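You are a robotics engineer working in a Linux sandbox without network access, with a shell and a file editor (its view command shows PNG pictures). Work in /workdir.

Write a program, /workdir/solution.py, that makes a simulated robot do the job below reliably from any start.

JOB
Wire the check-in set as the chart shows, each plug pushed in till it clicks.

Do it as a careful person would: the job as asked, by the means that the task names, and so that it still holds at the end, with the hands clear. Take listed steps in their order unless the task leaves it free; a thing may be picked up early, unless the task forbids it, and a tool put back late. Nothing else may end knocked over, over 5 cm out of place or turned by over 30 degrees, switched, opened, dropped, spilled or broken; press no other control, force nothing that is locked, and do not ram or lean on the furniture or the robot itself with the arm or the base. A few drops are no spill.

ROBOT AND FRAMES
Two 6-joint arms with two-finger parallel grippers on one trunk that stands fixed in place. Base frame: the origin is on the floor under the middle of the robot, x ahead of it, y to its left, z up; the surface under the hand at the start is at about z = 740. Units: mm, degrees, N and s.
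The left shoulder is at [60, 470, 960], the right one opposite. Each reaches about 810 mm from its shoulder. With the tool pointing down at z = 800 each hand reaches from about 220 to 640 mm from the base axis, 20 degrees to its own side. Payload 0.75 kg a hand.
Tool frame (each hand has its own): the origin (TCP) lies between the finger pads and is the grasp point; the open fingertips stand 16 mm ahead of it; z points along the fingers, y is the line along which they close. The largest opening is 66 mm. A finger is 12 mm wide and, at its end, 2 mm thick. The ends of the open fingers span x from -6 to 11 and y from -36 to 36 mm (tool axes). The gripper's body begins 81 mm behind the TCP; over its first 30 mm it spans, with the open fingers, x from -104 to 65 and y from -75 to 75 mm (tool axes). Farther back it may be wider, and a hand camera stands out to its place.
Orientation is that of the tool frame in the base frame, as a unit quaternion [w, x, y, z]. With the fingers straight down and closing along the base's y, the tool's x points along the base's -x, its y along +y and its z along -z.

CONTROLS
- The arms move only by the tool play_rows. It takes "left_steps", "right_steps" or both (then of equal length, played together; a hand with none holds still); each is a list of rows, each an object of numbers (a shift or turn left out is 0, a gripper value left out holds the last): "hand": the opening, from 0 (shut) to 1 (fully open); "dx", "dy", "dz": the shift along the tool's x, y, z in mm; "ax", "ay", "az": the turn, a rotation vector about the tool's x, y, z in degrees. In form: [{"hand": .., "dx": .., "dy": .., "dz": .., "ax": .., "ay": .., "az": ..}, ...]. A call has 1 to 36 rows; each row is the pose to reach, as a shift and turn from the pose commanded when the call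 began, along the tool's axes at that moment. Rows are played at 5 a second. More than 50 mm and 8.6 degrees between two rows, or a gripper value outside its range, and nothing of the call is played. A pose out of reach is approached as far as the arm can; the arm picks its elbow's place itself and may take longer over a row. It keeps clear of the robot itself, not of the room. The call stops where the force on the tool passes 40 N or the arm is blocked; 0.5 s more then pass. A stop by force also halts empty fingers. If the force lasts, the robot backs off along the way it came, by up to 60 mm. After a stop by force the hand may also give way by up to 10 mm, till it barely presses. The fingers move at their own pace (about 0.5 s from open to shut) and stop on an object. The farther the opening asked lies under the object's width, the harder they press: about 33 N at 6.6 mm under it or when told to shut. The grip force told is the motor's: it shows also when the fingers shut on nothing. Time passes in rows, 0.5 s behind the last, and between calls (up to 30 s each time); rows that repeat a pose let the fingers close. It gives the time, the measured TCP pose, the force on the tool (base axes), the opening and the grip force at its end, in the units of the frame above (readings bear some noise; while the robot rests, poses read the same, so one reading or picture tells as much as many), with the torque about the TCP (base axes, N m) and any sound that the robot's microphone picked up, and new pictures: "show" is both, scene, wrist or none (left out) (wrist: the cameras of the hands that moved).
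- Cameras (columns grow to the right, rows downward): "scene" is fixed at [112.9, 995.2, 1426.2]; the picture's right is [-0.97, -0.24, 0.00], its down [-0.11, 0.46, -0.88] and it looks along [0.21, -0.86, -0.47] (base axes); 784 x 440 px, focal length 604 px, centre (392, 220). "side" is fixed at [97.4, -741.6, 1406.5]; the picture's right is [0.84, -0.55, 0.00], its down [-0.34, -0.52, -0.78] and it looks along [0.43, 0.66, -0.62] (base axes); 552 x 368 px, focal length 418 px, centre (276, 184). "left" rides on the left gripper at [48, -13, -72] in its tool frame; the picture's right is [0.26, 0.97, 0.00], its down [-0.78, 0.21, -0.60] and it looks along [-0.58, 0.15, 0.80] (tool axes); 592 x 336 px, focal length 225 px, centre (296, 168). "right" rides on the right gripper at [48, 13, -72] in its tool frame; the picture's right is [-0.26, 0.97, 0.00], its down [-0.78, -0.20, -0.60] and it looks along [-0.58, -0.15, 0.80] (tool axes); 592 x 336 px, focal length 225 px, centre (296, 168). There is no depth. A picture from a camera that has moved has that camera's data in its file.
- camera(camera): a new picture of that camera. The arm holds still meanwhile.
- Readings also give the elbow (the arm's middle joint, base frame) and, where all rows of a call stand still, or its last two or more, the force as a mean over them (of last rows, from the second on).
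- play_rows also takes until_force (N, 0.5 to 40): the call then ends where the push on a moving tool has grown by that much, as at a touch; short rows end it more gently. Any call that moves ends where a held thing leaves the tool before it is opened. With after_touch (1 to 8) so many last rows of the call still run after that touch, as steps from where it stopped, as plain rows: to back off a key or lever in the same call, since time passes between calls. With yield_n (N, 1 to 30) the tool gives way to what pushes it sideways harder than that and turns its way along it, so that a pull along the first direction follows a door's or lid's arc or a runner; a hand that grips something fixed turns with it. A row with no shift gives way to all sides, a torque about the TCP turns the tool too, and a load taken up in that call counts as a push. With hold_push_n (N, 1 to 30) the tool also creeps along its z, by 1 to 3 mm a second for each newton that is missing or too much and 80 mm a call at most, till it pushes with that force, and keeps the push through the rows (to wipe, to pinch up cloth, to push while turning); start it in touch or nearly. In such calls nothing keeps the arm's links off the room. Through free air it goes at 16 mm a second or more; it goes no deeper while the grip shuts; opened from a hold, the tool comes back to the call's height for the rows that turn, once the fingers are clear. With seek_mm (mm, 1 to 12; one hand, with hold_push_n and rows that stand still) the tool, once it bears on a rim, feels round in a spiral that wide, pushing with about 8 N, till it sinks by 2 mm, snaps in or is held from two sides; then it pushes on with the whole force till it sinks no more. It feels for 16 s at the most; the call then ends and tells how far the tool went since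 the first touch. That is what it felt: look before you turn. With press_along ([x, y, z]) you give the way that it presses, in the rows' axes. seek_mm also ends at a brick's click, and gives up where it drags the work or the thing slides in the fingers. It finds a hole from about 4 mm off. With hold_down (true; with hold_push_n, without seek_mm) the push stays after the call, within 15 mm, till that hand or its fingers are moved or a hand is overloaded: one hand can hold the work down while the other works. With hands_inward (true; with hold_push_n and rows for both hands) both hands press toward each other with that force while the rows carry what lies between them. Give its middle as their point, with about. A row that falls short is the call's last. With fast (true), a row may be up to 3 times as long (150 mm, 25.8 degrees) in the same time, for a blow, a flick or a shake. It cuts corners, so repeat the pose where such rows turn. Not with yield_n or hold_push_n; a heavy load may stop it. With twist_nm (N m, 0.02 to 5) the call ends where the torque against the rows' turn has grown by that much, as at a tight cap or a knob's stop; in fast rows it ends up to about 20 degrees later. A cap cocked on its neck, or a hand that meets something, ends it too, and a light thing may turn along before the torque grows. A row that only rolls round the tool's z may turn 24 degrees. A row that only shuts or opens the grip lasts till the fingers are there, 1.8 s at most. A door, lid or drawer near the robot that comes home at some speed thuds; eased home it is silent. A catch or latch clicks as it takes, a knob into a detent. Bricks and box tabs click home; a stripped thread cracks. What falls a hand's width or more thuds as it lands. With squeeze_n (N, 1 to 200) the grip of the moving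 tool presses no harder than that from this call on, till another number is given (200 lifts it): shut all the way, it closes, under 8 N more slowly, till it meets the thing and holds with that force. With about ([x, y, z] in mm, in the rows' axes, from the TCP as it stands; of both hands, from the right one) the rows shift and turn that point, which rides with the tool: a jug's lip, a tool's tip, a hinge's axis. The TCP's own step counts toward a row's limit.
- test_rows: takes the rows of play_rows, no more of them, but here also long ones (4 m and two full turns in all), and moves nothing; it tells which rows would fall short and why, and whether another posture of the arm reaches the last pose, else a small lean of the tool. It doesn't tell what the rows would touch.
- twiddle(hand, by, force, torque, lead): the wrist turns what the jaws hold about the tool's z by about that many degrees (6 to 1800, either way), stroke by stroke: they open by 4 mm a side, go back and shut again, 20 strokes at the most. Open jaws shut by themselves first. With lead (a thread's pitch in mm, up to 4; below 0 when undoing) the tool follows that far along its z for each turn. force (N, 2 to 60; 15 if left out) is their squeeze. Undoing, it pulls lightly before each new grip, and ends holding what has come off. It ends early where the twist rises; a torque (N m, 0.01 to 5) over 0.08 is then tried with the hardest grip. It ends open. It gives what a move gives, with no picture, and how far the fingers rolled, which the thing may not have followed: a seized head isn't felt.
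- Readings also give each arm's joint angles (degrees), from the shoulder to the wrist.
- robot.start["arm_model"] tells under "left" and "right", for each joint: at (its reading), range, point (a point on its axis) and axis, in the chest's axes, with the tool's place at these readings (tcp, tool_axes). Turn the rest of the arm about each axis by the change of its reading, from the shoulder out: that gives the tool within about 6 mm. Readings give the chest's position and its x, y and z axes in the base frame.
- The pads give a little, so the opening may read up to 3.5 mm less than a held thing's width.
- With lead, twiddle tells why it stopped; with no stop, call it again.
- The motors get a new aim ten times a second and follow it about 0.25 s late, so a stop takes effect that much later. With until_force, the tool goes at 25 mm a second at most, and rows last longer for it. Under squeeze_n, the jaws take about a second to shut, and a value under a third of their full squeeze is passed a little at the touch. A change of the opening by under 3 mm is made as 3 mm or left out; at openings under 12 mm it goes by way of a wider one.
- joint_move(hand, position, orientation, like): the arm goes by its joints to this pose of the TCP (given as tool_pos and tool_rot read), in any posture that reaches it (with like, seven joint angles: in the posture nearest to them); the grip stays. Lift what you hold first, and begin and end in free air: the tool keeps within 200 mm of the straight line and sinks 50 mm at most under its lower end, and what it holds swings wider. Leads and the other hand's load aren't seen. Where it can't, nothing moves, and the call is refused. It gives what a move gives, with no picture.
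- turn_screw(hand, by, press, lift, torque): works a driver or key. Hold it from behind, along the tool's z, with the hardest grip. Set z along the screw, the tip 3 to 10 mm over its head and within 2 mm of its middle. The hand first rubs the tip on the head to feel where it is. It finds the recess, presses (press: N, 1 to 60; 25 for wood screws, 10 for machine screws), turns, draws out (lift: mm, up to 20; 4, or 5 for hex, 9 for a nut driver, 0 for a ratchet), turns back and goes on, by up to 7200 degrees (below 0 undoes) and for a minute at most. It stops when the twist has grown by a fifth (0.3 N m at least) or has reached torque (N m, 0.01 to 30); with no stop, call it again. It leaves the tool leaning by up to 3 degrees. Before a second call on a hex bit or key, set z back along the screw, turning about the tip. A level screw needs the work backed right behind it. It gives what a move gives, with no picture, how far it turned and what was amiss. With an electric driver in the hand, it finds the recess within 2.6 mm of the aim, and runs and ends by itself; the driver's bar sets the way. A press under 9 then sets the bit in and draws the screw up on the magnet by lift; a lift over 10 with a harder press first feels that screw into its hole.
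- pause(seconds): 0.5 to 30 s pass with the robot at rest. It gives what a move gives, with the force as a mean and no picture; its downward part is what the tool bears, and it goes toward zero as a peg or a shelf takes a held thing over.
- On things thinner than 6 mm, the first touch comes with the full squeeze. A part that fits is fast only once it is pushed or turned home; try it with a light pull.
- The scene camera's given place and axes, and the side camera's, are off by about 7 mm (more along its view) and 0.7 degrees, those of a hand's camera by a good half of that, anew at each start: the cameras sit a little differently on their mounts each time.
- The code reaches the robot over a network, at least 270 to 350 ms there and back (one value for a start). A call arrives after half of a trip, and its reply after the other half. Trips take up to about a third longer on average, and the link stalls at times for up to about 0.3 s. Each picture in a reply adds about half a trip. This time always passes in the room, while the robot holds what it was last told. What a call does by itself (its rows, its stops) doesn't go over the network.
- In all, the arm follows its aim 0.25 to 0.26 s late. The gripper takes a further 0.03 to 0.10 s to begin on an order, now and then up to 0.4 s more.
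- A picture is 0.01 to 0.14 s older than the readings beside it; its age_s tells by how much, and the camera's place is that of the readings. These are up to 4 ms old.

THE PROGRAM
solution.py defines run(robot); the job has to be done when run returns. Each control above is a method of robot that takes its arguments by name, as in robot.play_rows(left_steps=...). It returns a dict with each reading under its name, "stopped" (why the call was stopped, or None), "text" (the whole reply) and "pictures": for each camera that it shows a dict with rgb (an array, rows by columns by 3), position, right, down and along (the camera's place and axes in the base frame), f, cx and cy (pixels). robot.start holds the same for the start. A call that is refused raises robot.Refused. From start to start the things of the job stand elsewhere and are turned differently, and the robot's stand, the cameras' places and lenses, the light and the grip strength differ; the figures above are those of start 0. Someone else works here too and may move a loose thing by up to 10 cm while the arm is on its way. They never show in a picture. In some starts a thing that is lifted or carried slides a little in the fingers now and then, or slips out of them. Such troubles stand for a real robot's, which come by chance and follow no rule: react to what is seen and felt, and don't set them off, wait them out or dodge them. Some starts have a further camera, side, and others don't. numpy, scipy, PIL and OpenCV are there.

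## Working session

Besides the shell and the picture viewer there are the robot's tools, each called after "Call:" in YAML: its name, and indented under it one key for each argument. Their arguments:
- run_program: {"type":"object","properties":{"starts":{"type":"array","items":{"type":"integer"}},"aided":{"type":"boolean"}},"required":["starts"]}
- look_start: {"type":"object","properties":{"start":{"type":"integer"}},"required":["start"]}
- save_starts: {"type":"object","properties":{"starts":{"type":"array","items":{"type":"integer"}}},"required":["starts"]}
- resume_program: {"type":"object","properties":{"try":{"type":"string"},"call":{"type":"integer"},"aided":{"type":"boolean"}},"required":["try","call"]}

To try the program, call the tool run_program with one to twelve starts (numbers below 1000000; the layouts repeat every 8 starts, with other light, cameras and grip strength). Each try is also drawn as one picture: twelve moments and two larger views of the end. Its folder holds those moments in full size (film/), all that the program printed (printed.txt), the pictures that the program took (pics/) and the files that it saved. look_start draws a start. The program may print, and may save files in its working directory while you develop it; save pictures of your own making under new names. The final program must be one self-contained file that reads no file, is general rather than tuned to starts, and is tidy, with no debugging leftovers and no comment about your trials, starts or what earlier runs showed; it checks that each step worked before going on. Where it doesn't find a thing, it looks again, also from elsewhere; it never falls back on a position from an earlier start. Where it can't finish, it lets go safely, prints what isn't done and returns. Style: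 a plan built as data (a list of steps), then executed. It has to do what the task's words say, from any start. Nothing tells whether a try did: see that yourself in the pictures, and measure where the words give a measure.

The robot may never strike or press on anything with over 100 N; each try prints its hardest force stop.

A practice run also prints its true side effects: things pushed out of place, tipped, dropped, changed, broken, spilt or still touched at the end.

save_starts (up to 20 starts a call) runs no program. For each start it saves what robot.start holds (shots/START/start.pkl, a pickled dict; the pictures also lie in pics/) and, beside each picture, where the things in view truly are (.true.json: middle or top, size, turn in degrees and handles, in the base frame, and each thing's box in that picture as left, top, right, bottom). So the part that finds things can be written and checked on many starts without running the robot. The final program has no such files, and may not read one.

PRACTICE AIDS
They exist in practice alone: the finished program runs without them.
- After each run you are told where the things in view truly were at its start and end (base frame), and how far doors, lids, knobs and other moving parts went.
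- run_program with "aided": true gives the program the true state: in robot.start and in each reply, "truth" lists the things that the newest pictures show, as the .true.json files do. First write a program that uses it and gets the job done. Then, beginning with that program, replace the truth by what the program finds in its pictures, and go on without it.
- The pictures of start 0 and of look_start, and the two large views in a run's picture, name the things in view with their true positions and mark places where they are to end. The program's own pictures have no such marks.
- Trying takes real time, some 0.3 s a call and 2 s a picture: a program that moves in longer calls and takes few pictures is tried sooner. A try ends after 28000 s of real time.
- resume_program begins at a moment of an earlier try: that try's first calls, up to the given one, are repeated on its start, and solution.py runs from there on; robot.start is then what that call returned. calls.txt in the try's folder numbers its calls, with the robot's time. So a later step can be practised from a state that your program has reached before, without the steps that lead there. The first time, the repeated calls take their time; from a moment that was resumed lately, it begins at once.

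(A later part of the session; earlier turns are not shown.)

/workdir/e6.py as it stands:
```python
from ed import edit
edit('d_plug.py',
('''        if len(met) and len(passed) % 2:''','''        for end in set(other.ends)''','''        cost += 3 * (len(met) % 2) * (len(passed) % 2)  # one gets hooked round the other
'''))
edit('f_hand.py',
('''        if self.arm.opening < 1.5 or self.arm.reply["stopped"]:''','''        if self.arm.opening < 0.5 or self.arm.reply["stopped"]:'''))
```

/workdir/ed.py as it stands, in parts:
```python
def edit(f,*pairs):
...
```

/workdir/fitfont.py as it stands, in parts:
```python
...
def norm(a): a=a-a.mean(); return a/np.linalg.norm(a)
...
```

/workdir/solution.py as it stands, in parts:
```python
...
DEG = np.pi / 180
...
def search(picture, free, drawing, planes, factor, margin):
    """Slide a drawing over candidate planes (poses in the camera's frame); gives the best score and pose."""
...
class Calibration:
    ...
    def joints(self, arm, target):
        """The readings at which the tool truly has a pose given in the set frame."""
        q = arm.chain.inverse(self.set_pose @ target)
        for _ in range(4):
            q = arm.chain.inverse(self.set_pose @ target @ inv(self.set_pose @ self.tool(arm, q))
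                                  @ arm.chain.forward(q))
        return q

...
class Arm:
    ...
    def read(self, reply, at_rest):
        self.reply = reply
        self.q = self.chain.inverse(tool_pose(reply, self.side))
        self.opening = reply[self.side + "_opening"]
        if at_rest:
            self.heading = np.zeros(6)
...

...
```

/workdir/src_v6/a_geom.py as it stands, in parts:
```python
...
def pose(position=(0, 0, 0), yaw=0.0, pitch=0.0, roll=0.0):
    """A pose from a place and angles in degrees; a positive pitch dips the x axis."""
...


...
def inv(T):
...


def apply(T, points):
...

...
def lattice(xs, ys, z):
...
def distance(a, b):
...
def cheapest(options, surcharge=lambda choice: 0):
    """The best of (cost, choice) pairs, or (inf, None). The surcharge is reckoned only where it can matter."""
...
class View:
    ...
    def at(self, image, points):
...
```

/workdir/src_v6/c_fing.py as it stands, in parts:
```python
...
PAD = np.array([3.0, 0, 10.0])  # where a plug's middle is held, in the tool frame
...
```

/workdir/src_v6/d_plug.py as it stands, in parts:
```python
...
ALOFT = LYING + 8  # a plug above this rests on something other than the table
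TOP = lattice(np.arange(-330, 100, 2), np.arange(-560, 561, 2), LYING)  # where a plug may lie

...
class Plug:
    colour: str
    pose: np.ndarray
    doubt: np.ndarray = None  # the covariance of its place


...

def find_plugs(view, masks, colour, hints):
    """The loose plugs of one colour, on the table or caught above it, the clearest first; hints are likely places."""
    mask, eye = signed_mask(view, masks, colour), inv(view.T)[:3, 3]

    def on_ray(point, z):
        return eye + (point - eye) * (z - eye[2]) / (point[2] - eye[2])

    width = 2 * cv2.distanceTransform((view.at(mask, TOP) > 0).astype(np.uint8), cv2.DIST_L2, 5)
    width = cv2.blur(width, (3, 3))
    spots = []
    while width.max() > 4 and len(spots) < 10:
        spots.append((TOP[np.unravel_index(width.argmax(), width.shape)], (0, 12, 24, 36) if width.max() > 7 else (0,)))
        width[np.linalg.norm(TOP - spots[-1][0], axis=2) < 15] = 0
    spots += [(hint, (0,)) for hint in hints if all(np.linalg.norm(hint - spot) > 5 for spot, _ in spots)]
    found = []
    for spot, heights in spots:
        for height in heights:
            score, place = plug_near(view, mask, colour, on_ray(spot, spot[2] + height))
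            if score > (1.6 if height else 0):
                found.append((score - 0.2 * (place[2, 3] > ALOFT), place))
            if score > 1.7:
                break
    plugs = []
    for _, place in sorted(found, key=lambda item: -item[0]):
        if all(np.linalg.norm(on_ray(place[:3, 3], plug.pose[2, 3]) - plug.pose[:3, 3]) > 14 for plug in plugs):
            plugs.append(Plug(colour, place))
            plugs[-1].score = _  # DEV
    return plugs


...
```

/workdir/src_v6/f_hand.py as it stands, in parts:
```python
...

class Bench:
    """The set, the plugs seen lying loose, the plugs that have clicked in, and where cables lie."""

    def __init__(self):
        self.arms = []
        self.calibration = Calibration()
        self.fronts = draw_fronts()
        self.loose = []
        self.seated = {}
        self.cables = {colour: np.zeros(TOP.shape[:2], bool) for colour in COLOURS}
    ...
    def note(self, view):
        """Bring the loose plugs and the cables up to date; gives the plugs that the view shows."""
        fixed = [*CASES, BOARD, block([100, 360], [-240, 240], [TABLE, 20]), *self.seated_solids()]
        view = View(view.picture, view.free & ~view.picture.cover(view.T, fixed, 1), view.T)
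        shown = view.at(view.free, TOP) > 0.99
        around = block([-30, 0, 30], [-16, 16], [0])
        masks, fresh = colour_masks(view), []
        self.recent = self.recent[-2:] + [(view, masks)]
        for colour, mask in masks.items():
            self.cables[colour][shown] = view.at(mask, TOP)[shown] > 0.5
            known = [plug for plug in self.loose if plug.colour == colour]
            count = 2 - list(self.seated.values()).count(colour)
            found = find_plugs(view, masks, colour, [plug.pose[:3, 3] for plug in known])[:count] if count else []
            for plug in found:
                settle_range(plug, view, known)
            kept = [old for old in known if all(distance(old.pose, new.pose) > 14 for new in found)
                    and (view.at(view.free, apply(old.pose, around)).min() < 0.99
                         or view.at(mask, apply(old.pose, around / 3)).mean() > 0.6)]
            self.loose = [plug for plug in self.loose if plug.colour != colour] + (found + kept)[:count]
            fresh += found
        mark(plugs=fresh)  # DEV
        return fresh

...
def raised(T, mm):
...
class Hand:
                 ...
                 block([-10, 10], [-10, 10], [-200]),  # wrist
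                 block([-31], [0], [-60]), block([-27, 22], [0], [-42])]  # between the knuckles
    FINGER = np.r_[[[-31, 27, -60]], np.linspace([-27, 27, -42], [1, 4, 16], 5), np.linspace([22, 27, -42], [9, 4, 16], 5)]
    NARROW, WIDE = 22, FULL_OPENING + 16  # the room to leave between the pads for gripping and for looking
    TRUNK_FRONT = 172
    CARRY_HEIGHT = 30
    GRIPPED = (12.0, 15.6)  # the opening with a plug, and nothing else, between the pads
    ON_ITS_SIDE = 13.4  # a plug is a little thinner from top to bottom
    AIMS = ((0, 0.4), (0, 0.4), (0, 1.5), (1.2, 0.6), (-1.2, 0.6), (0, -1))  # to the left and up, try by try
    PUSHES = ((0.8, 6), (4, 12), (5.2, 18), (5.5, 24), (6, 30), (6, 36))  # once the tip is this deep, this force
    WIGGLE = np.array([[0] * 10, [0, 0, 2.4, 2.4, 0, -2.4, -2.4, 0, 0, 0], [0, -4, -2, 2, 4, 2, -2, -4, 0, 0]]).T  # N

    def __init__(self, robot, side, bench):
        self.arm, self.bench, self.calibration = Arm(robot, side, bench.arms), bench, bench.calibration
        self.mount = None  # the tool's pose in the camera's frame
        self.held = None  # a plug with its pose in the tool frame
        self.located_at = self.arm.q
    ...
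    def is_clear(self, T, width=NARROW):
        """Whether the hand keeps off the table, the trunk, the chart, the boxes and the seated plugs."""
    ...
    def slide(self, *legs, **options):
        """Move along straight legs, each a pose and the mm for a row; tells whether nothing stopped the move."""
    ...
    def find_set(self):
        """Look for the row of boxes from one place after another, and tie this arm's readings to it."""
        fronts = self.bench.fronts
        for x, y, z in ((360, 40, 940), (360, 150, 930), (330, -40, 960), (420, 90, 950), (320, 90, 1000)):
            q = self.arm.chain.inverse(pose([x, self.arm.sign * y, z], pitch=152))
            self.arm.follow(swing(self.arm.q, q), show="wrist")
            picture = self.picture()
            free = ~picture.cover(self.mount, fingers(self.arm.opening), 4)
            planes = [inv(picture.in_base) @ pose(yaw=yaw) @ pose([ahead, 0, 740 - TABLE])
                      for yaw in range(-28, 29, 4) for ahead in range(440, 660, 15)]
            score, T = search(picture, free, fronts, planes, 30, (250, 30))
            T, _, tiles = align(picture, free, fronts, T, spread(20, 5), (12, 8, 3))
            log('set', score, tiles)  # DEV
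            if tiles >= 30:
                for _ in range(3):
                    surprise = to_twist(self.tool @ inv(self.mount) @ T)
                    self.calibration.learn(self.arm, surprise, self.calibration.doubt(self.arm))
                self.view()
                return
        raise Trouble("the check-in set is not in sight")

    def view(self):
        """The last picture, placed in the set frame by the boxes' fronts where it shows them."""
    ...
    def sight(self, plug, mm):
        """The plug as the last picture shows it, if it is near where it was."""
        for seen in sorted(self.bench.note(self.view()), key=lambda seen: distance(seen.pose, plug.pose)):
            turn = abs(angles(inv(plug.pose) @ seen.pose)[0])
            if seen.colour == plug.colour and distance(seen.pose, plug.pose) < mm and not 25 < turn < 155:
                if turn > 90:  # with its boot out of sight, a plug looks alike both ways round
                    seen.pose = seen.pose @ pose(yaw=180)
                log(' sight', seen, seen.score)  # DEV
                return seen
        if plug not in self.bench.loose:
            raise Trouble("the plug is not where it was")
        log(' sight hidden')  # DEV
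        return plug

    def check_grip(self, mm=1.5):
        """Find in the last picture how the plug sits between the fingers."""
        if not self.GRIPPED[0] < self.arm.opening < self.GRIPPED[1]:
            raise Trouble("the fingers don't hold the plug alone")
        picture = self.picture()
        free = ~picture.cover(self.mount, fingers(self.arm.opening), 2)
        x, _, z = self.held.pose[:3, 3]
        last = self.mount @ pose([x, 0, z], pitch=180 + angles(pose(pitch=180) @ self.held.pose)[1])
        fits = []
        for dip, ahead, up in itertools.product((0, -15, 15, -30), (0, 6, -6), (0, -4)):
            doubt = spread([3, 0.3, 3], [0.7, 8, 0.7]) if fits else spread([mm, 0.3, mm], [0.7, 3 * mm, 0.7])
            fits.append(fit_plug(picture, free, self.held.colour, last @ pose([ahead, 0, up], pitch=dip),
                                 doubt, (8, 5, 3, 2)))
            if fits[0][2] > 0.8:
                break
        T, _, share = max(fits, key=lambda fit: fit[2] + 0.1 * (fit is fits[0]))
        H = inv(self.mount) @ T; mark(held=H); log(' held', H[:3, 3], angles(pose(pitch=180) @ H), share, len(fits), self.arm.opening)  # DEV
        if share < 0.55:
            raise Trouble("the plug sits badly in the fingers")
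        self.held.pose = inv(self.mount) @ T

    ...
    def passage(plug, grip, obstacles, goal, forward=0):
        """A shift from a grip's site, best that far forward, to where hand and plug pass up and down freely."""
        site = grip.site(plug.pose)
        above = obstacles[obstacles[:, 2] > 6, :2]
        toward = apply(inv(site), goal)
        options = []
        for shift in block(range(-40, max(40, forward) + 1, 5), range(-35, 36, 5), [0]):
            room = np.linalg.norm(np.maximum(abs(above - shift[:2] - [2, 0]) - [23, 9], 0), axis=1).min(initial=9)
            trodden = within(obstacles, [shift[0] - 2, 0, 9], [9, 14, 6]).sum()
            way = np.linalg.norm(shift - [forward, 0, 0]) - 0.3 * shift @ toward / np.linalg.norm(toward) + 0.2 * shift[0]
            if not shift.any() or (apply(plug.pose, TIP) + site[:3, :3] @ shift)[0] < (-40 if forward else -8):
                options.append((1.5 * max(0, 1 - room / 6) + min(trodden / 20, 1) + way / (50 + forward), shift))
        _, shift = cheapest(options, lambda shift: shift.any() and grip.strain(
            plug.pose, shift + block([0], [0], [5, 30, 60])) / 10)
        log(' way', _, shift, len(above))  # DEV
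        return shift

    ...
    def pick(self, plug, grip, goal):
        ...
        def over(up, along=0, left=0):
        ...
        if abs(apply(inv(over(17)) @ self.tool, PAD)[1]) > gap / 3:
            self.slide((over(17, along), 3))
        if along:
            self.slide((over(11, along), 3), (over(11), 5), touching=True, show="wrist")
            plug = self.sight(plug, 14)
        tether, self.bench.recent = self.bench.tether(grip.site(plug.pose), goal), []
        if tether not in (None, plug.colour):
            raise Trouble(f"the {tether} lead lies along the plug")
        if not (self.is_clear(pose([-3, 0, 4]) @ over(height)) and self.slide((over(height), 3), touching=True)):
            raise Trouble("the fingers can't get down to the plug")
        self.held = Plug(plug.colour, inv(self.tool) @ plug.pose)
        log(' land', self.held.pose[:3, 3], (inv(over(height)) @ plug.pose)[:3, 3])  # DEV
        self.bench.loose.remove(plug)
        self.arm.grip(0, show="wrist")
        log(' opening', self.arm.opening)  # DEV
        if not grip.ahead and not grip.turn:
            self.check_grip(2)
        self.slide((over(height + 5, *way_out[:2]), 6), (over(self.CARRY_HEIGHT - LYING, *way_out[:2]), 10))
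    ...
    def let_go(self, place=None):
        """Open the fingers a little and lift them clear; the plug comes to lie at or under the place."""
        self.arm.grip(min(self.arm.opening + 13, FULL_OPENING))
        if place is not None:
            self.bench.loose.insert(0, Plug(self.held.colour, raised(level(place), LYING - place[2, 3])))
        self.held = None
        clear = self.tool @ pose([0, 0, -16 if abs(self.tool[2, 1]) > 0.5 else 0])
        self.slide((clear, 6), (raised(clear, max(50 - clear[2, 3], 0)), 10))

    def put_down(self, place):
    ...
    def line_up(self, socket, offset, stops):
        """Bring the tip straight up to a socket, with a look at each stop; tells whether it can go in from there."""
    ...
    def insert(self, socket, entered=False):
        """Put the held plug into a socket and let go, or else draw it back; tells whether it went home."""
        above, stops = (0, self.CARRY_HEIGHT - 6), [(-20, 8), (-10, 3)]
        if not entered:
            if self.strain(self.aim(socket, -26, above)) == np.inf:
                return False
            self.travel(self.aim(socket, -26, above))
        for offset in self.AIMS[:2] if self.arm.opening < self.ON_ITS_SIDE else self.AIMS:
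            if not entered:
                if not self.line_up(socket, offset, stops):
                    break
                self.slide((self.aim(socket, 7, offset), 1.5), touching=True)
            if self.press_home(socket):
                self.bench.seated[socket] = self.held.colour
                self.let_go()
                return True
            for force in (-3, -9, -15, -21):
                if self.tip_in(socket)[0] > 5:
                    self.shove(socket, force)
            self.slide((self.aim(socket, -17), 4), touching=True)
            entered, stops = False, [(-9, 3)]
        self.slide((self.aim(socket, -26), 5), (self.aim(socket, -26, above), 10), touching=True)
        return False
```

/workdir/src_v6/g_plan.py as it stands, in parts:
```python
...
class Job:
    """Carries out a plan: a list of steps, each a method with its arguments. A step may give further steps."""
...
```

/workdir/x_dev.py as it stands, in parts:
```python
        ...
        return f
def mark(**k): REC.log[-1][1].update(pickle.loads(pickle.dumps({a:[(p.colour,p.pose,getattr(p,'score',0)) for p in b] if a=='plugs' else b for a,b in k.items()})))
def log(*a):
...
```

```bash
cd /workdir && cat > e7.py <<'E'
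from ed import edit
edit('d_plug.py',
('''    doubt: np.ndarray = None''','''    clarity: float = 2.0  # how clearly it was seen, from 0 to 2
    doubt: np.ndarray = None'''),
('''def find_plugs(view''','''def right_way_round(view, mask, place):
    """With its boot hidden a plug looks alike both ways round, so go by the end at which the cable leaves it."""
    fan = np.array([[[x, (x - 12) * slope, 0] for slope in np.linspace(-0.3, 0.3, 15)] for x in range(18, 55, 4)])
    behind, ahead = ((view.at(mask, apply(place, way * fan)) > 0.5).any(axis=1).mean() for way in (-1, 1))
    return place @ pose(yaw=180) if ahead > behind + 0.45 else place


def find_plugs(view'''),
('            if score > 1.7:\n','            if score > CLEAR:\n'),
('    for _, place in sorted(found, key','    for score, place in sorted(found, key'),
('''            plugs.append(Plug(colour, place))
            plugs[-1].score = _  # DEV
''','''            plugs.append(Plug(colour, right_way_round(view, masks[colour], place), score))
'''),
('TOP = lattice(','CLEAR = 1.7  # a plug that shows more clearly than this is beyond doubt\nTOP = lattice('))
edit('f_hand.py',
('''            self.loose = [plug for plug in self.loose if plug.colour != colour] + (found + kept)[:count]
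            fresh += found
''','''            self.loose = [plug for plug in self.loose if plug not in known] + likeliest(found, kept, known)[:count]
            fresh += [plug for plug in found if plug in self.loose]
'''),
('''class Bench:
''','''def likeliest(found, kept, known):
    """Ranks the plugs of one colour that were just found and those known ones that a view has not ruled out."""
    credible = [new for new in found if new.clarity > CLEAR
                or any(distance(old.pose, new.pose) <= (45 if old in kept else 14) for old in known)]
    kept = sorted(kept, key=lambda old: any(distance(old.pose, new.pose) < 45 for new in credible))
    return credible + kept + [new for new in found if new not in credible]


class Bench:
'''),
("log(' sight', seen, seen.score)","log(' sight', seen, seen.clarity)"),
("if turn > 90:  # with its boot out of sight, a plug looks alike both ways round","if turn > 90:  # a close view may show too little of the cable to tell the ends apart"),
('    AIMS = (','    PUSHES','''    # Try by try, how far to aim toward the arm's own side, as its swing lags, and up.
    AIMS = ((0.5, 0.3), (0.5, 0.3), (1.4, 0.3), (0.5, 1.3), (-0.7, 0.4), (1.2, -0.7))
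'''),
('''        for offset in self.AIMS[:2] if self.arm.opening < self.ON_ITS_SIDE else self.AIMS:
            if not entered:
                if not self.line_up(socket, offset, stops):''','''        for outward, up in self.AIMS[:2] if self.arm.opening < self.ON_ITS_SIDE else self.AIMS:
            if not entered:
                if not self.line_up(socket, (self.arm.sign * outward, up), stops):'''),
('''        if share < 0.55:
''','''        if share < 0.55 or distance(T, self.mount @ pose(PAD)) > 15:
'''),
('''        if not (self.is_clear(pose([-3, 0, 4]) @ over(height)) and self.slide((over(height), 3), touching=True)):
''','''        has_room = any(self.is_clear(pose([x, 0, 4]) @ over(height)) for x in (-3, 8))
        if not (has_room and self.slide((over(height), 3), touching=True)):
'''))
E
python3 e7.py; sed -i "s/getattr(p,'score',0)/p.clarity/" x_dev.py; sh build.sh; grep -n "Plug(" src/*.py | cut -c1-150; sh lg.sh 035_start1055 218 250 | cut -c1-70 | paste - -;  python3 q1.py 035_start1055 218 222 | cut -c1-140;  python3 q1.py 035_start1055 231 237 | cut -c1-140; python3 see.py 035_start1055 f 224 242
```

```text
src/d_plug.py:168:            plugs.append(Plug(colour, right_way_round(view, masks[colour], place), score))
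src/f_hand.py:415:        self.held = Plug(plug.colour, inv(self.tool) @ plug.pose)
src/f_hand.py:445:            self.bench.loose.insert(0, Plug(self.held.colour, raised(level(place), LYING - place[2, 3])))
src/f_hand.py:506:        self.held = Plug(plug.colour, inv(self.tool) @ plug.pose)
src/g_plan.py:163:            self.use(grip.hand).take_in_socket(Plug(self.wanted[socket], plugged(socket, depth)), grip)
src/g_plan.py:187:            place = self.resting_place(grip, socket, Plug(plug.colour, plugged(socket, -80)), near)
218 push 12 [11.7 0.1 -0.6] [-2.1, 11.1, 2.6] snap	220 TROUBLE the arm can't go that way
223 rest 1.29 [-190. 40. -34.5] -30.00	223 C red[-104.5 181.4 -35.3][-14 1 8] shift 3.58 0 0 left 15
228 opening 13.80	234 STOP stopped in row 10 (left hand): the arm was blocked; the comma
235 TROUBLE the arm was stopped on its way	237 seat C []
241 rest 1.31 [-190. 20. -34.5] -10.00	241 C red[-151.2 60. -34.5][-38 1 1] shift 3.58 0 0 left 15
243 way 1.45 [-20. -30. 0.] 2210	243 way 1.63 [10. 30. 0.] 2210
243 NOTE out [-20. -30. 0.] [10. 30. 0.]	248 TROUBLE the blue lead lies along the plug
cpu 131	
218 right 11 [514.1, -35.8, 798.3] [ -4. -15.  -2.] [-2.1, 11.1, 2.6] [47.9, 68.5, 0.0, 26.1, -13.7, 77.9, 54.3] 
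219 right 4 [514.1, -35.8, 798.5] [ -4. -15.  -2.] [2.0, 1.8, -3.4] [47.9, 69.4, 0.0, 24.3, -13.6, 79.2, 53.9] 
220 right 3 [516.6, -33.7, 804.2] [ -4. -16.  -2.] [5.1, 5.4, 1.3] [47.9, 69.4, 0.0, 23.1, -13.7, 79.4, 53.9] 
221 right 3 [516.9, -33.3, 806.8] [ -4. -16.  -2.] [-7.0, -7.4, 1.9] [47.9, 70.1, 0.0, 21.1, -13.6, 80.7, 53.8] 
231 left 11 [370.8, 12.3, 770.1] [-36. -16.   0.] [10.9, 9.6, 5.7] [58.1, 44.9, 0.0, 79.1, -9.4, 41.7, 28.8] 
232 left 3 [370.8, 10.8, 770.5] [-35. -16.   0.] [11.4, 4.9, 5.4] [58.2, 44.9, 0.0, 79.1, -9.4, 41.3, 29.0] 
233 left 9 [374.1, 13.0, 835.6] [-36. -17.   0.] [5.7, -1.2, -7.0] [57.9, 38.3, 0.0, 77.7, -8.7, 49.2, 27.2] 
234 left 10 [376.4, 35.3, 856.8] [-2. -4.  1.] [5.7, -5.4, -0.4] [55.3, 41.5, 0.0, 65.8, -3.9, 70.6, 54.6] stopped in row 10 (left hand): th
235 left 12 [382.5, 23.6, 831.2] [-35. -16.   1.] [11.0, -8.4, -3.3] [56.6, 38.3, 0.0, 78.5, -9.0, 48.9, 26.6] 
236 left 18 [333.0, 416.1, 1009.1] [-1.  0.  0.] [-0.7, -0.7, -5.0] [11.4, -14.0, 0.0, 114.9, -0.3, 79.5, 10.0] 
```

View /workdir/v/a.png

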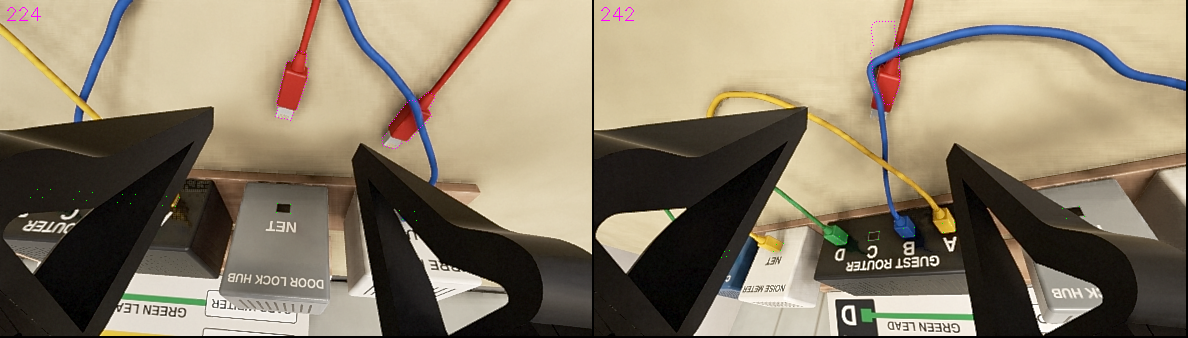

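```bash
cd /workdir && cat > e7.py <<'E'
from ed import edit
edit('f_hand.py',
('''        self.slide((clear, 6), (raised(clear, max(50 - clear[2, 3], 0)), 10))
''','''        above = raised(clear, max(50 - clear[2, 3], 0))
        at_full_stretch = self.calibration.joints(self.arm, above)[2] < 8 * DEG
        self.slide((clear, 6), (pose([-30 * at_full_stretch, 0, 0]) @ above, 10))
'''),
('''        for outward, up in self.AIMS[:2] if self.arm.opening < self.ON_ITS_SIDE else self.AIMS:
            if not entered:
                if not self.line_up(socket, (self.arm.sign * outward, up), stops):''','''        for outward, up in self.AIMS[:2] if self.arm.opening < self.ON_ITS_SIDE else self.AIMS:
            offset = self.arm.sign * outward, up
            if not entered:
                if not self.line_up(socket, offset, stops):'''))
E
python3 e7.py; cat > lint.py <<'E'
import ast,re,builtins,symtable
s=open('/workdir/solution.py').read(); t=ast.parse(s)
for i,l in enumerate(s.split('\n'),1):
    if len(l)>120 or l!=l.rstrip(): print('long',i,l.strip()[:150])
    if re.search(r'\b(log|mark)\(|DEV|sys\.|open\(',l) and 'np.log' not in l: print('dev',i,l)
names={n.name for n in ast.walk(t) if isinstance(n,(ast.FunctionDef,ast.ClassDef))}|{n.id for n in ast.walk(t) if isinstance(n,ast.Name) and isinstance(n.ctx,ast.Store)}|{a.asname or a.name for n in ast.walk(t) if isinstance(n,(ast.Import,ast.ImportFrom)) for a in n.names}
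print('once',[n for n in names if len(re.findall(r'\b'+n+r'\b',s))<2])
top=symtable.symtable(s,'s','exec'); G={x.get_name() for x in top.get_symbols() if x.is_assigned() or x.is_imported() or x.is_namespace()}|set(dir(builtins))
def walk(tb):
    for x in tb.get_symbols():
        if x.is_global() and x.get_name() not in G: print('undefined',tb.get_name(),x.get_name())
    for c in tb.get_children(): walk(c)
walk(top)
for f in ast.walk(t):
    if isinstance(f,ast.FunctionDef):
        st={n.id for n in ast.walk(f) if isinstance(n,ast.Name) and isinstance(n.ctx,ast.Store)}|{a.arg for a in f.args.args}; ld={n.id for n in ast.walk(f) if isinstance(n,ast.Name) and isinstance(n.ctx,ast.Load)}
        if st-ld-{'_','self'}: print('unused',f.name,st-ld-{'_','self'})
print(len(s.split('\n')),'lines')
E
sh build.sh final; python3 lint.py; head -24 solution.py; sh build.sh
```

```text
long 773 options.append((2, socket, replace(self, ends={socket: aside, partner: other}, moved=self.moved | {socket})))
long 817 heapq.heappush(queue, (total + cost, next(count), tuple(after if other is lead else other for other in leads),
dev 938     DEVIATIONS = np.r_[np.ravel([[1.2, 1.2, 1.2, 2.5, 2.5, 2.5], [0.4] * 6, [0.01, 0.7, 0.7, 2, 2, 0.01],
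dev 944         count = len(self.DEVIATIONS)
dev 948         self.covariance = np.diag(np.r_[80, 150, 12, 0.1 * DEG, 0.1 * DEG, 20 * DEG, np.tile(self.DEVIATIONS, 2)] ** 2)
dev 1000         self.covariance[slots, slots] += (1 - keep[slots] ** 2) * self.DEVIATIONS[self.DRIFT] ** 2
long 1238 FINGER = np.r_[[[-31, 27, -60]], np.linspace([-27, 27, -42], [1, 4, 16], 5), np.linspace([22, 27, -42], [9, 4, 16], 5)]
long 1427 way = np.linalg.norm(shift - [forward, 0, 0]) - 0.3 * shift @ toward / np.linalg.norm(toward) + 0.2 * shift[0]
long 1652 _, best = cheapest([(cost + distance(T, hand.tool) / 1000, (hand, T)) for cost, T, hand in options if cost < np.inf])
once []
unused find_set {'score'}
1977 lines
import contextlib
import functools
import heapq
import itertools
from dataclasses import dataclass, field, replace

import cv2
import numpy as np
from scipy.spatial.transform import Rotation

# ---------------------------------------------------------------------------
# Poses (4 x 4 matrices, mm) and cameras
# ---------------------------------------------------------------------------

DEG = np.pi / 180


def pose(position=(0, 0, 0), yaw=0.0, pitch=0.0, roll=0.0):
    """A pose from a place and angles in degrees; a positive pitch dips the x axis."""
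    T = np.eye(4)
    T[:3, :3] = Rotation.from_euler("ZYX", [yaw, pitch, roll], degrees=True).as_matrix()
    T[:3, 3] = position
    return T
```

```bash
cd /workdir && grep -n -A1 "heapq.heappush(queue, (total" src/d_plug.py; grep -n "options.append((2, socket" src/d_plug.py; head -14 src/a_geom.py; sed -n 1,40p src/b_set.py
```

```text
327:                heapq.heappush(queue, (total + cost, next(count), tuple(after if other is lead else other for other in leads),
328-                                       frozenset(stack), moves + [move]))
282:                options.append((2, socket, replace(self, ends={socket: aside, partner: other}, moved=self.moved | {socket})))
import contextlib
import functools
import heapq
import itertools
from dataclasses import dataclass, field, replace

import cv2
import numpy as np
from scipy.spatial.transform import Rotation

# ---------------------------------------------------------------------------
# Poses (4 x 4 matrices, mm) and cameras
# ---------------------------------------------------------------------------

# ---------------------------------------------------------------------------
# What the set and the chart look like
#
# Set frame: the origin lies amid the router's ports, x runs into the boxes,
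# y to the left and z up. A drawing's (u, v) is (-y, z) in the plane x = 0.
# ---------------------------------------------------------------------------

# Bold capitals as advance and pen strokes (x, y, x, y, ...), in hundredths of the type size.
FONT = {
    "A": (72, [11, 4, 34, 64, 38, 64, 61, 4], [20, 23, 52, 23]),
    "B": (72, [13, 5, 13, 63, 45, 63, 56, 57, 56, 45, 44, 35, 14, 35], [44, 35, 59, 28, 60, 14, 48, 6, 13, 5]),
    "C": (72, [61, 51, 53, 62, 38, 65, 21, 60, 11, 44, 11, 25, 21, 9, 38, 4, 53, 8, 62, 19]),
    "D": (72, [13, 5, 13, 63, 38, 63, 54, 56, 61, 42, 61, 27, 54, 13, 38, 6, 13, 5]),
    "E": (67, [56, 63, 13, 63, 13, 5, 58, 5], [14, 35, 53, 35]),
    "F": (61, [53, 63, 13, 63, 13, 4], [14, 31, 51, 31]),
    "G": (78, [62, 52, 54, 62, 39, 65, 21, 60, 11, 44, 11, 25, 21, 9, 39, 4, 54, 7, 65, 14, 65, 30, 46, 30]),
    "H": (72, [14, 4, 14, 65], [58, 4, 58, 65], [14, 35, 58, 35]),
    "I": (28, [14, 4, 14, 65]),
    "K": (72, [14, 4, 14, 65], [57, 65, 16, 27], [31, 38, 60, 4]),
    "L": (61, [13, 65, 13, 5, 53, 5]),
    "M": (83, [13, 4, 13, 64, 19, 64, 42, 5, 64, 64, 70, 64, 70, 4]),
    "N": (72, [13, 4, 13, 64, 17, 64, 55, 5, 59, 5, 59, 65]),
    "O": (78, [39, 65, 21, 60, 11, 44, 11, 25, 21, 9, 39, 4, 57, 9, 67, 25, 67, 44, 57, 60, 39, 65]),
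    "R": (72, [13, 4, 13, 63, 47, 63, 59, 55, 59, 41, 46, 32, 14, 32], [42, 31, 60, 4]),
    "S": (67, [54, 54, 47, 63, 33, 65, 19, 62, 12, 51, 19, 40, 47, 31, 56, 20, 49, 8, 33, 4, 18, 7, 10, 16]),
    "T": (61, [6, 63, 55, 63], [31, 63, 31, 4]),
    "U": (72, [13, 65, 13, 22, 20, 9, 36, 4, 52, 9, 59, 22, 59, 65]),
    "W": (94, [8, 65, 24, 5, 28, 5, 47, 64, 66, 5, 70, 5, 86, 65]),
    " ": (28,),
}

# Name: middle (u), half width, top (v), shade of the case and of its print, size and baseline of the name.
BOXES = {
    "FIBRE MODEM": (-290.0, 45, 54, 0.80, 0.10, 11.33, 39.2),
    "DOOR LOCK HUB": (-174.5, 41, 73, 0.35, 0.75, 8.68, 59.8),
    "GUEST ROUTER": (0.0, 99, 44, 0.08, 0.75, 13.55, 28.15),
    "NOISE METER": (174.5, 41, 64, 0.80, 0.10, 10.74, 48.9),
    "CARD WRITER": (289.0, 44, 49, 0.22, 0.75, 11.27, 33.9),
}
# Name: its box, middle (u), and the label above it with size and baseline.
```

```bash
cd /workdir && cat > e7.py <<'E'
from ed import edit
edit('a_geom.py',('import contextlib\n','''"""Wires the check-in set as its chart shows.

The hand cameras find the row of boxes by their printed fronts, which also calibrates the arms, and read the chart.
The plan (see Job.run) orders the plugs so that the leads hinder each other least. Each plug is picked up, lined up
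by sight and pushed in until it clicks; at the end every plug is looked at, and what is missing is tried again.
"""

import contextlib
'''))
edit('d_plug.py',
('''                heapq.heappush(queue, (total + cost, next(count), tuple(after if other is lead else other for other in leads),
                                       frozenset(stack), moves + [move]))''','''                changed = tuple(after if other is lead else other for other in leads)
                heapq.heappush(queue, (total + cost, next(count), changed, frozenset(stack), moves + [move]))'''),
('''                options.append((2, socket, replace(self, ends={socket: aside, partner: other}, moved=self.moved | {socket})))''',
'''                laid_aside = replace(self, ends={socket: aside, partner: other}, moved=self.moved | {socket})
                options.append((2, socket, laid_aside))'''))
edit('f_hand.py',
('''[1, 4, 16], 5), np.linspace([22''','''[1, 4, 16], 5),
                   np.linspace([22'''),
('''        toward = apply(inv(site), goal)
''','''        toward = apply(inv(site), goal) / distance(site, pose(goal))
'''),
('0.3 * shift @ toward / np.linalg.norm(toward)','0.3 * shift @ toward'),
('score, T = search(picture, free, fronts, planes','_, T = search(picture, free, fronts, planes'),
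("log('set', score, tiles)","log('set', tiles)"))
edit('g_plan.py',
('''        _, best = cheapest([(cost + distance(T, hand.tool) / 1000, (hand, T)) for cost, T, hand in options if cost < np.inf])''',
'''        _, best = cheapest([(cost + distance(T, hand.tool) / 1000, (hand, T))
                            for cost, T, hand in options if cost < np.inf])'''))
E
python3 e7.py; sed -i 's/|DEV|/|# DEV|/' lint.py; sh build.sh final; python3 lint.py; grep -n "changed" src/d_plug.py | wc -l; sh build.sh; rm -rf src_v7; cp -r src src_v7
```

```text
once []
1987 lines
2
```

Call:
run_program:
  starts: [1048,1052,1055,1057,1063,1059,1062,1076]
  aided: true

```text
start 1048: the program ran to its end; ended at 681 s after 245 calls; force stops 1, the hardest at 40 N; side effects: none; picture: runs/036_start1048/film.png
truly, at the start (base frame, mm): blue lead middle [345.0, 101.0, 750.0]; blue plug middle [476.0, 86.0, 754.0], turned -116.0 degrees; blue plug middle [437.0, 5.0, 754.0], turned -116.0 degrees; red lead middle [356.0, 282.0, 750.0]; red plug middle [478.0, 232.0, 754.0], turned -132.0 degrees; red plug middle [418.0, 165.0, 754.0], turned -132.0 degrees; yellow lead middle [310.0, -294.0, 752.0]; yellow plug middle [432.0, -347.0, 754.0], turned -135.0 degrees; yellow plug middle [368.0, -411.0, 754.0], turned -132.0 degrees; green lead middle [310.0, -273.0, 752.0]; green plug middle [400.0, -176.0, 754.0], turned -64.0 degrees; green plug middle [441.0, -257.0, 755.0], turned -63.0 degrees; wiring chart middle [790.0, -160.0, 940.0], turned -101.0 degrees
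truly, at the end (base frame, mm): blue lead middle [438.0, 65.0, 767.0]; blue plug middle [566.0, 177.0, 789.0], turned -100.0 degrees; blue plug middle [517.0, -86.0, 789.0], turned -101.0 degrees; red lead middle [412.0, -11.0, 768.0]; red plug middle [545.0, 64.0, 790.0], turned -100.0 degrees; red plug middle [509.0, -129.0, 789.0], turned -101.0 degrees; yellow lead middle [393.0, -141.0, 770.0]; yellow plug middle [525.0, -43.0, 789.0], turned -99.0 degrees; yellow plug middle [480.0, -280.0, 789.0], turned -101.0 degrees; green lead middle [369.0, -262.0, 768.0]; green plug middle [500.0, -172.0, 789.0], turned -100.0 degrees; green plug middle [459.0, -392.0, 789.0], turned -102.0 degrees
74 STOP stopped in row 9 (right hand): the held thing left the tool; the commanded pose is now the
74 TROUBLE the plug was not lifted
145 STOP stopped in row 4 (left hand): the force on the tool passed its limit at 40 N (the readings
All eight plugs have clicked in as the chart shows.

start 1052: the program ran to its end; ended at 888 s after 320 calls; force stops 19, the hardest at 51 N; side effects: none; picture: runs/036_start1052/film.png
truly, at the start (base frame, mm): blue lead middle [330.0, 158.0, 740.0]; blue plug middle [478.0, 177.0, 742.0], turned -98.0 degrees; blue plug middle [411.0, 48.0, 742.0], turned -118.0 degrees; red lead middle [281.0, 249.0, 739.0]; red plug middle [348.0, 347.0, 742.0], turned -51.0 degrees; red plug middle [369.0, 340.0, 742.0], turned -27.0 degrees; yellow lead middle [293.0, -164.0, 738.0]; yellow plug middle [410.0, -101.0, 742.0], turned -82.0 degrees; yellow plug middle [423.0, -191.0, 742.0], turned -82.0 degrees; green lead middle [349.0, 58.0, 738.0]; green plug middle [459.0, 141.0, 742.0], turned -73.0 degrees; green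 plug middle [478.0, 44.0, 742.0], turned -74.0 degrees
truly, at the end (base frame, mm): blue lead middle [412.0, 220.0, 755.0]; blue plug middle [503.0, 362.0, 777.0], turned -83.0 degrees; blue plug middle [530.0, 97.0, 777.0], turned -86.0 degrees; red lead middle [409.0, 138.0, 756.0]; red plug middle [515.0, 248.0, 777.0], turned -84.0 degrees; red plug middle [535.0, 53.0, 777.0], turned -85.0 degrees; yellow lead middle [432.0, 1.0, 757.0]; yellow plug middle [526.0, 140.0, 777.0], turned -84.0 degrees; yellow plug middle [551.0, -100.0, 776.0], turned -84.0 degrees; green lead middle [438.0, -114.0, 755.0]; green plug middle [539.0, 8.0, 777.0], turned -83.0 degrees; green plug middle [562.0, -214.0, 777.0], turned -85.0 degrees
124 STOP stopped in row 3 (left hand): the force on the tool passed its limit at 40 N (the readings
125 STOP stopped in row 5 (left hand): the force on the tool passed its limit at 46 N (the readings
135 STOP stopped in row 9 (left hand): the force on the tool passed its limit at 40 N (the readings
136 STOP stopped in row 6 (left hand): the force on the tool passed its limit at 40 N (the readings
137 STOP stopped in row 9 (left hand): the force on the tool passed its limit at 40 N (the readings
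138 STOP stopped in row 5 (left hand): the force on the tool passed its limit at 40 N (the readings
All eight plugs have clicked in as the chart shows.

start 1055: the program ran to its end; ended at 1035 s after 335 calls; force stops 0; side effects: none; picture: runs/036_start1055/film.png
truly, at the start (base frame, mm): blue lead middle [281.0, 70.0, 747.0]; blue plug middle [411.0, 29.0, 750.0], turned -127.0 degrees; blue plug middle [348.0, -43.0, 750.0], turned -127.0 degrees; red lead middle [343.0, 215.0, 746.0]; red plug middle [475.0, 211.0, 750.0], turned -112.0 degrees; red plug middle [442.0, 127.0, 750.0], turned -112.0 degrees; yellow lead middle [268.0, -287.0, 746.0]; yellow plug middle [396.0, -252.0, 750.0], turned -95.0 degrees; yellow plug middle [388.0, -342.0, 750.0], turned -95.0 degrees; green lead middle [335.0, -56.0, 746.0]; green plug middle [468.0, -60.0, 750.0], turned -112.0 degrees; green plug middle [434.0, -144.0, 750.0], turned -112.0 degrees
truly, at the end (base frame, mm): blue lead middle [424.0, 94.0, 768.0]; blue plug middle [544.0, 226.0, 785.0], turned -95.0 degrees; blue plug middle [516.0, -40.0, 785.0], turned -95.0 degrees; red lead middle [413.0, 45.0, 765.0]; red plug middle [532.0, 112.0, 785.0], turned -96.0 degrees; red plug middle [511.0, -83.0, 785.0], turned -98.0 degrees; yellow lead middle [406.0, -85.0, 763.0]; yellow plug middle [520.0, 3.0, 785.0], turned -94.0 degrees; yellow plug middle [496.0, -235.0, 785.0], turned -99.0 degrees; green lead middle [383.0, -225.0, 763.0]; green plug middle [507.0, -128.0, 785.0], turned -96.0 degrees; green plug middle [484.0, -350.0, 785.0], turned -98.0 degrees
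39 STOP stopped in row 8 (left hand): the held thing left the tool; the commanded pose is now the 
39 TROUBLE the plug was not lifted
230 TROUBLE the plug is not where it was
All eight plugs have clicked in as the chart shows.

start 1057: the program ran to its end; ended at 600 s after 208 calls; force stops 0; side effects: none; picture: runs/036_start1057/film.png
truly, at the start (base frame, mm): blue lead middle [286.0, 25.0, 738.0]; blue plug middle [404.0, 85.0, 742.0], turned -83.0 degrees; blue plug middle [415.0, -5.0, 742.0], turned -83.0 degrees; red lead middle [357.0, 224.0, 738.0]; red plug middle [470.0, 293.0, 742.0], turned -79.0 degrees; red plug middle [488.0, 204.0, 742.0], turned -79.0 degrees; yellow lead middle [310.0, -289.0, 738.0]; yellow plug middle [420.0, -214.0, 742.0], turned -76.0 degrees; yellow plug middle [442.0, -302.0, 742.0], turned -76.0 degrees; green lead middle [339.0, -98.0, 738.0]; green plug middle [471.0, -85.0, 742.0], turned -104.0 degrees; green plug middle [448.0, -173.0, 742.0], turned -104.0 degrees
truly, at the end (base frame, mm): blue lead middle [414.0, 156.0, 758.0]; blue plug middle [525.0, 287.0, 777.0], turned -92.0 degrees; blue plug middle [516.0, 20.0, 777.0], turned -93.0 degrees; red lead middle [401.0, 80.0, 755.0]; red plug middle [521.0, 172.0, 777.0], turned -92.0 degrees; red plug middle [514.0, -24.0, 777.0], turned -95.0 degrees; yellow lead middle [402.0, -51.0, 758.0]; yellow plug middle [517.0, 63.0, 777.0], turned -92.0 degrees; yellow plug middle [509.0, -177.0, 777.0], turned -93.0 degrees; green lead middle [396.0, -177.0, 756.0]; green plug middle [513.0, -68.0, 777.0], turned -92.0 degrees; green plug middle [505.0, -292.0, 777.0], turned -92.0 degrees
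All eight plugs have clicked in as the chart shows.

start 1063: the program ran to its end; ended at 765 s after 253 calls; force stops 0; side effects: none; picture: runs/036_start1063/film.png
truly, at the start (base frame, mm): blue lead middle [281.0, 70.0, 746.0]; blue plug middle [411.0, 29.0, 749.0], turned -127.0 degrees; blue plug middle [348.0, -43.0, 749.0], turned -127.0 degrees; red lead middle [343.0, 215.0, 745.0]; red plug middle [475.0, 211.0, 749.0], turned -112.0 degrees; red plug middle [442.0, 127.0, 749.0], turned -112.0 degrees; yellow lead middle [268.0, -287.0, 745.0]; yellow plug middle [396.0, -252.0, 749.0], turned -95.0 degrees; yellow plug middle [388.0, -342.0, 749.0], turned -95.0 degrees; green lead middle [335.0, -56.0, 745.0]; green plug middle [468.0, -60.0, 749.0], turned -112.0 degrees; green plug middle [434.0, -144.0, 749.0], turned -112.0 degrees
truly, at the end (base frame, mm): blue lead middle [425.0, 102.0, 764.0]; blue plug middle [544.0, 226.0, 784.0], turned -96.0 degrees; blue plug middle [516.0, -40.0, 784.0], turned -96.0 degrees; red lead middle [406.0, 29.0, 763.0]; red plug middle [532.0, 112.0, 784.0], turned -96.0 degrees; red plug middle [511.0, -84.0, 784.0], turned -97.0 degrees; yellow lead middle [399.0, -104.0, 763.0]; yellow plug middle [521.0, 3.0, 784.0], turned -95.0 degrees; yellow plug middle [496.0, -236.0, 784.0], turned -97.0 degrees; green lead middle [384.0, -224.0, 762.0]; green plug middle [507.0, -128.0, 783.0], turned -96.0 degrees; green plug middle [484.0, -350.0, 784.0], turned -97.0 degrees
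All eight plugs have clicked in as the chart shows.

start 1059: the program ran to its end; ended at 774 s after 259 calls; force stops 2, the hardest at 41 N; side effects: none; picture: runs/036_start1059/film.png
truly, at the start (base frame, mm): blue lead middle [328.0, 77.0, 750.0]; blue plug middle [456.0, 110.0, 754.0], turned -95.0 degrees; blue plug middle [448.0, 20.0, 754.0], turned -95.0 degrees; red lead middle [268.0, 194.0, 750.0]; red plug middle [386.0, 255.0, 754.0], turned -83.0 degrees; red plug middle [398.0, 166.0, 754.0], turned -83.0 degrees; yellow lead middle [280.0, -153.0, 753.0]; yellow plug middle [410.0, -228.0, 754.0], turned -132.0 degrees; yellow plug middle [300.0, -276.0, 754.0], turned -145.0 degrees; green lead middle [281.0, -133.0, 751.0]; green plug middle [390.0, -66.0, 754.0], turned -81.0 degrees; green plug middle [417.0, -152.0, 755.0], turned -84.0 degrees
truly, at the end (base frame, mm): blue lead middle [450.0, 91.0, 767.0]; blue plug middle [559.0, 233.0, 789.0], turned -96.0 degrees; blue plug middle [525.0, -32.0, 789.0], turned -99.0 degrees; red lead middle [417.0, 36.0, 768.0]; red plug middle [545.0, 119.0, 789.0], turned -97.0 degrees; red plug middle [520.0, -76.0, 789.0], turned -97.0 degrees; yellow lead middle [406.0, -97.0, 770.0]; yellow plug middle [531.0, 11.0, 789.0], turned -96.0 degrees; yellow plug middle [501.0, -228.0, 790.0], turned -97.0 degrees; green lead middle [453.0, -218.0, 787.0]; green plug middle [515.0, -120.0, 789.0], turned 83.0 degrees; green plug middle [487.0, -342.0, 789.0], turned 81.0 degrees
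85 STOP stopped in row 7 (left hand): the force on the tool passed its limit at 40 N (the readings
102 HEARD thud
102 STOP stopped in row 9 (right hand): the force on the tool passed its limit at 41 N (the reading
103 TROUBLE the arm was stopped on its way
All eight plugs have clicked in as the chart shows.

start 1062: the program ran to its end; ended at 583 s after 216 calls; force stops 0; side effects: none; picture: runs/036_start1062/film.png
truly, at the start (base frame, mm): blue lead middle [341.0, 22.0, 752.0]; blue plug middle [474.0, 34.0, 756.0], turned -105.0 degrees; blue plug middle [451.0, -53.0, 756.0], turned -105.0 degrees; red lead middle [387.0, 183.0, 752.0]; red plug middle [520.0, 174.0, 756.0], turned -113.0 degrees; red plug middle [484.0, 92.0, 756.0], turned -113.0 degrees; yellow lead middle [265.0, -202.0, 753.0]; yellow plug middle [398.0, -199.0, 756.0], turned -108.0 degrees; yellow plug middle [369.0, -285.0, 756.0], turned -109.0 degrees; green lead middle [305.0, -174.0, 752.0]; green plug middle [436.0, -151.0, 756.0], turned -100.0 degrees; green plug middle [421.0, -240.0, 756.0], turned -100.0 degrees; wiring chart middle [781.0, -186.0, 941.0], turned -103.0 degrees
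truly, at the end (base frame, mm): blue lead middle [437.0, 51.0, 772.0]; blue plug middle [571.0, 160.0, 791.0], turned -103.0 degrees; blue plug middle [511.0, -101.0, 790.0], turned -104.0 degrees; red lead middle [410.0, -20.0, 769.0]; red plug middle [545.0, 47.0, 790.0], turned -103.0 degrees; red plug middle [501.0, -144.0, 790.0], turned -104.0 degrees; yellow lead middle [386.0, -153.0, 770.0]; yellow plug middle [521.0, -59.0, 791.0], turned -102.0 degrees; yellow plug middle [467.0, -293.0, 791.0], turned -103.0 degrees; green lead middle [357.0, -265.0, 769.0]; green plug middle [490.0, -187.0, 791.0], turned -103.0 degrees; green plug middle [441.0, -405.0, 791.0], turned -104.0 degrees
All eight plugs have clicked in as the chart shows.

start 1076: the program ran to its end; ended at 714 s after 242 calls; force stops 0; side effects: none; picture: runs/036_start1076/film.png
truly, at the start (base frame, mm): blue lead middle [330.0, 158.0, 739.0]; blue plug middle [478.0, 177.0, 741.0], turned -98.0 degrees; blue plug middle [411.0, 48.0, 741.0], turned -118.0 degrees; red lead middle [281.0, 249.0, 738.0]; red plug middle [348.0, 347.0, 741.0], turned -51.0 degrees; red plug middle [369.0, 340.0, 741.0], turned -27.0 degrees; yellow lead middle [293.0, -164.0, 737.0]; yellow plug middle [410.0, -101.0, 741.0], turned -82.0 degrees; yellow plug middle [423.0, -191.0, 741.0], turned -82.0 degrees; green lead middle [349.0, 58.0, 737.0]; green plug middle [459.0, 141.0, 741.0], turned -73.0 degrees; green plug middle [478.0, 44.0, 741.0], turned -74.0 degrees
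truly, at the end (base frame, mm): blue lead middle [413.0, 222.0, 755.0]; blue plug middle [503.0, 363.0, 776.0], turned -84.0 degrees; blue plug middle [530.0, 97.0, 776.0], turned -85.0 degrees; red lead middle [409.0, 138.0, 755.0]; red plug middle [515.0, 248.0, 776.0], turned -84.0 degrees; red plug middle [535.0, 53.0, 776.0], turned -84.0 degrees; yellow lead middle [430.0, 3.0, 756.0]; yellow plug middle [526.0, 139.0, 776.0], turned -83.0 degrees; yellow plug middle [551.0, -100.0, 776.0], turned -84.0 degrees; green lead middle [437.0, -112.0, 754.0]; green plug middle [540.0, 8.0, 776.0], turned -84.0 degrees; green plug middle [561.0, -213.0, 776.0], turned -87.0 degrees
All eight plugs have clicked in as the chart shows.
```

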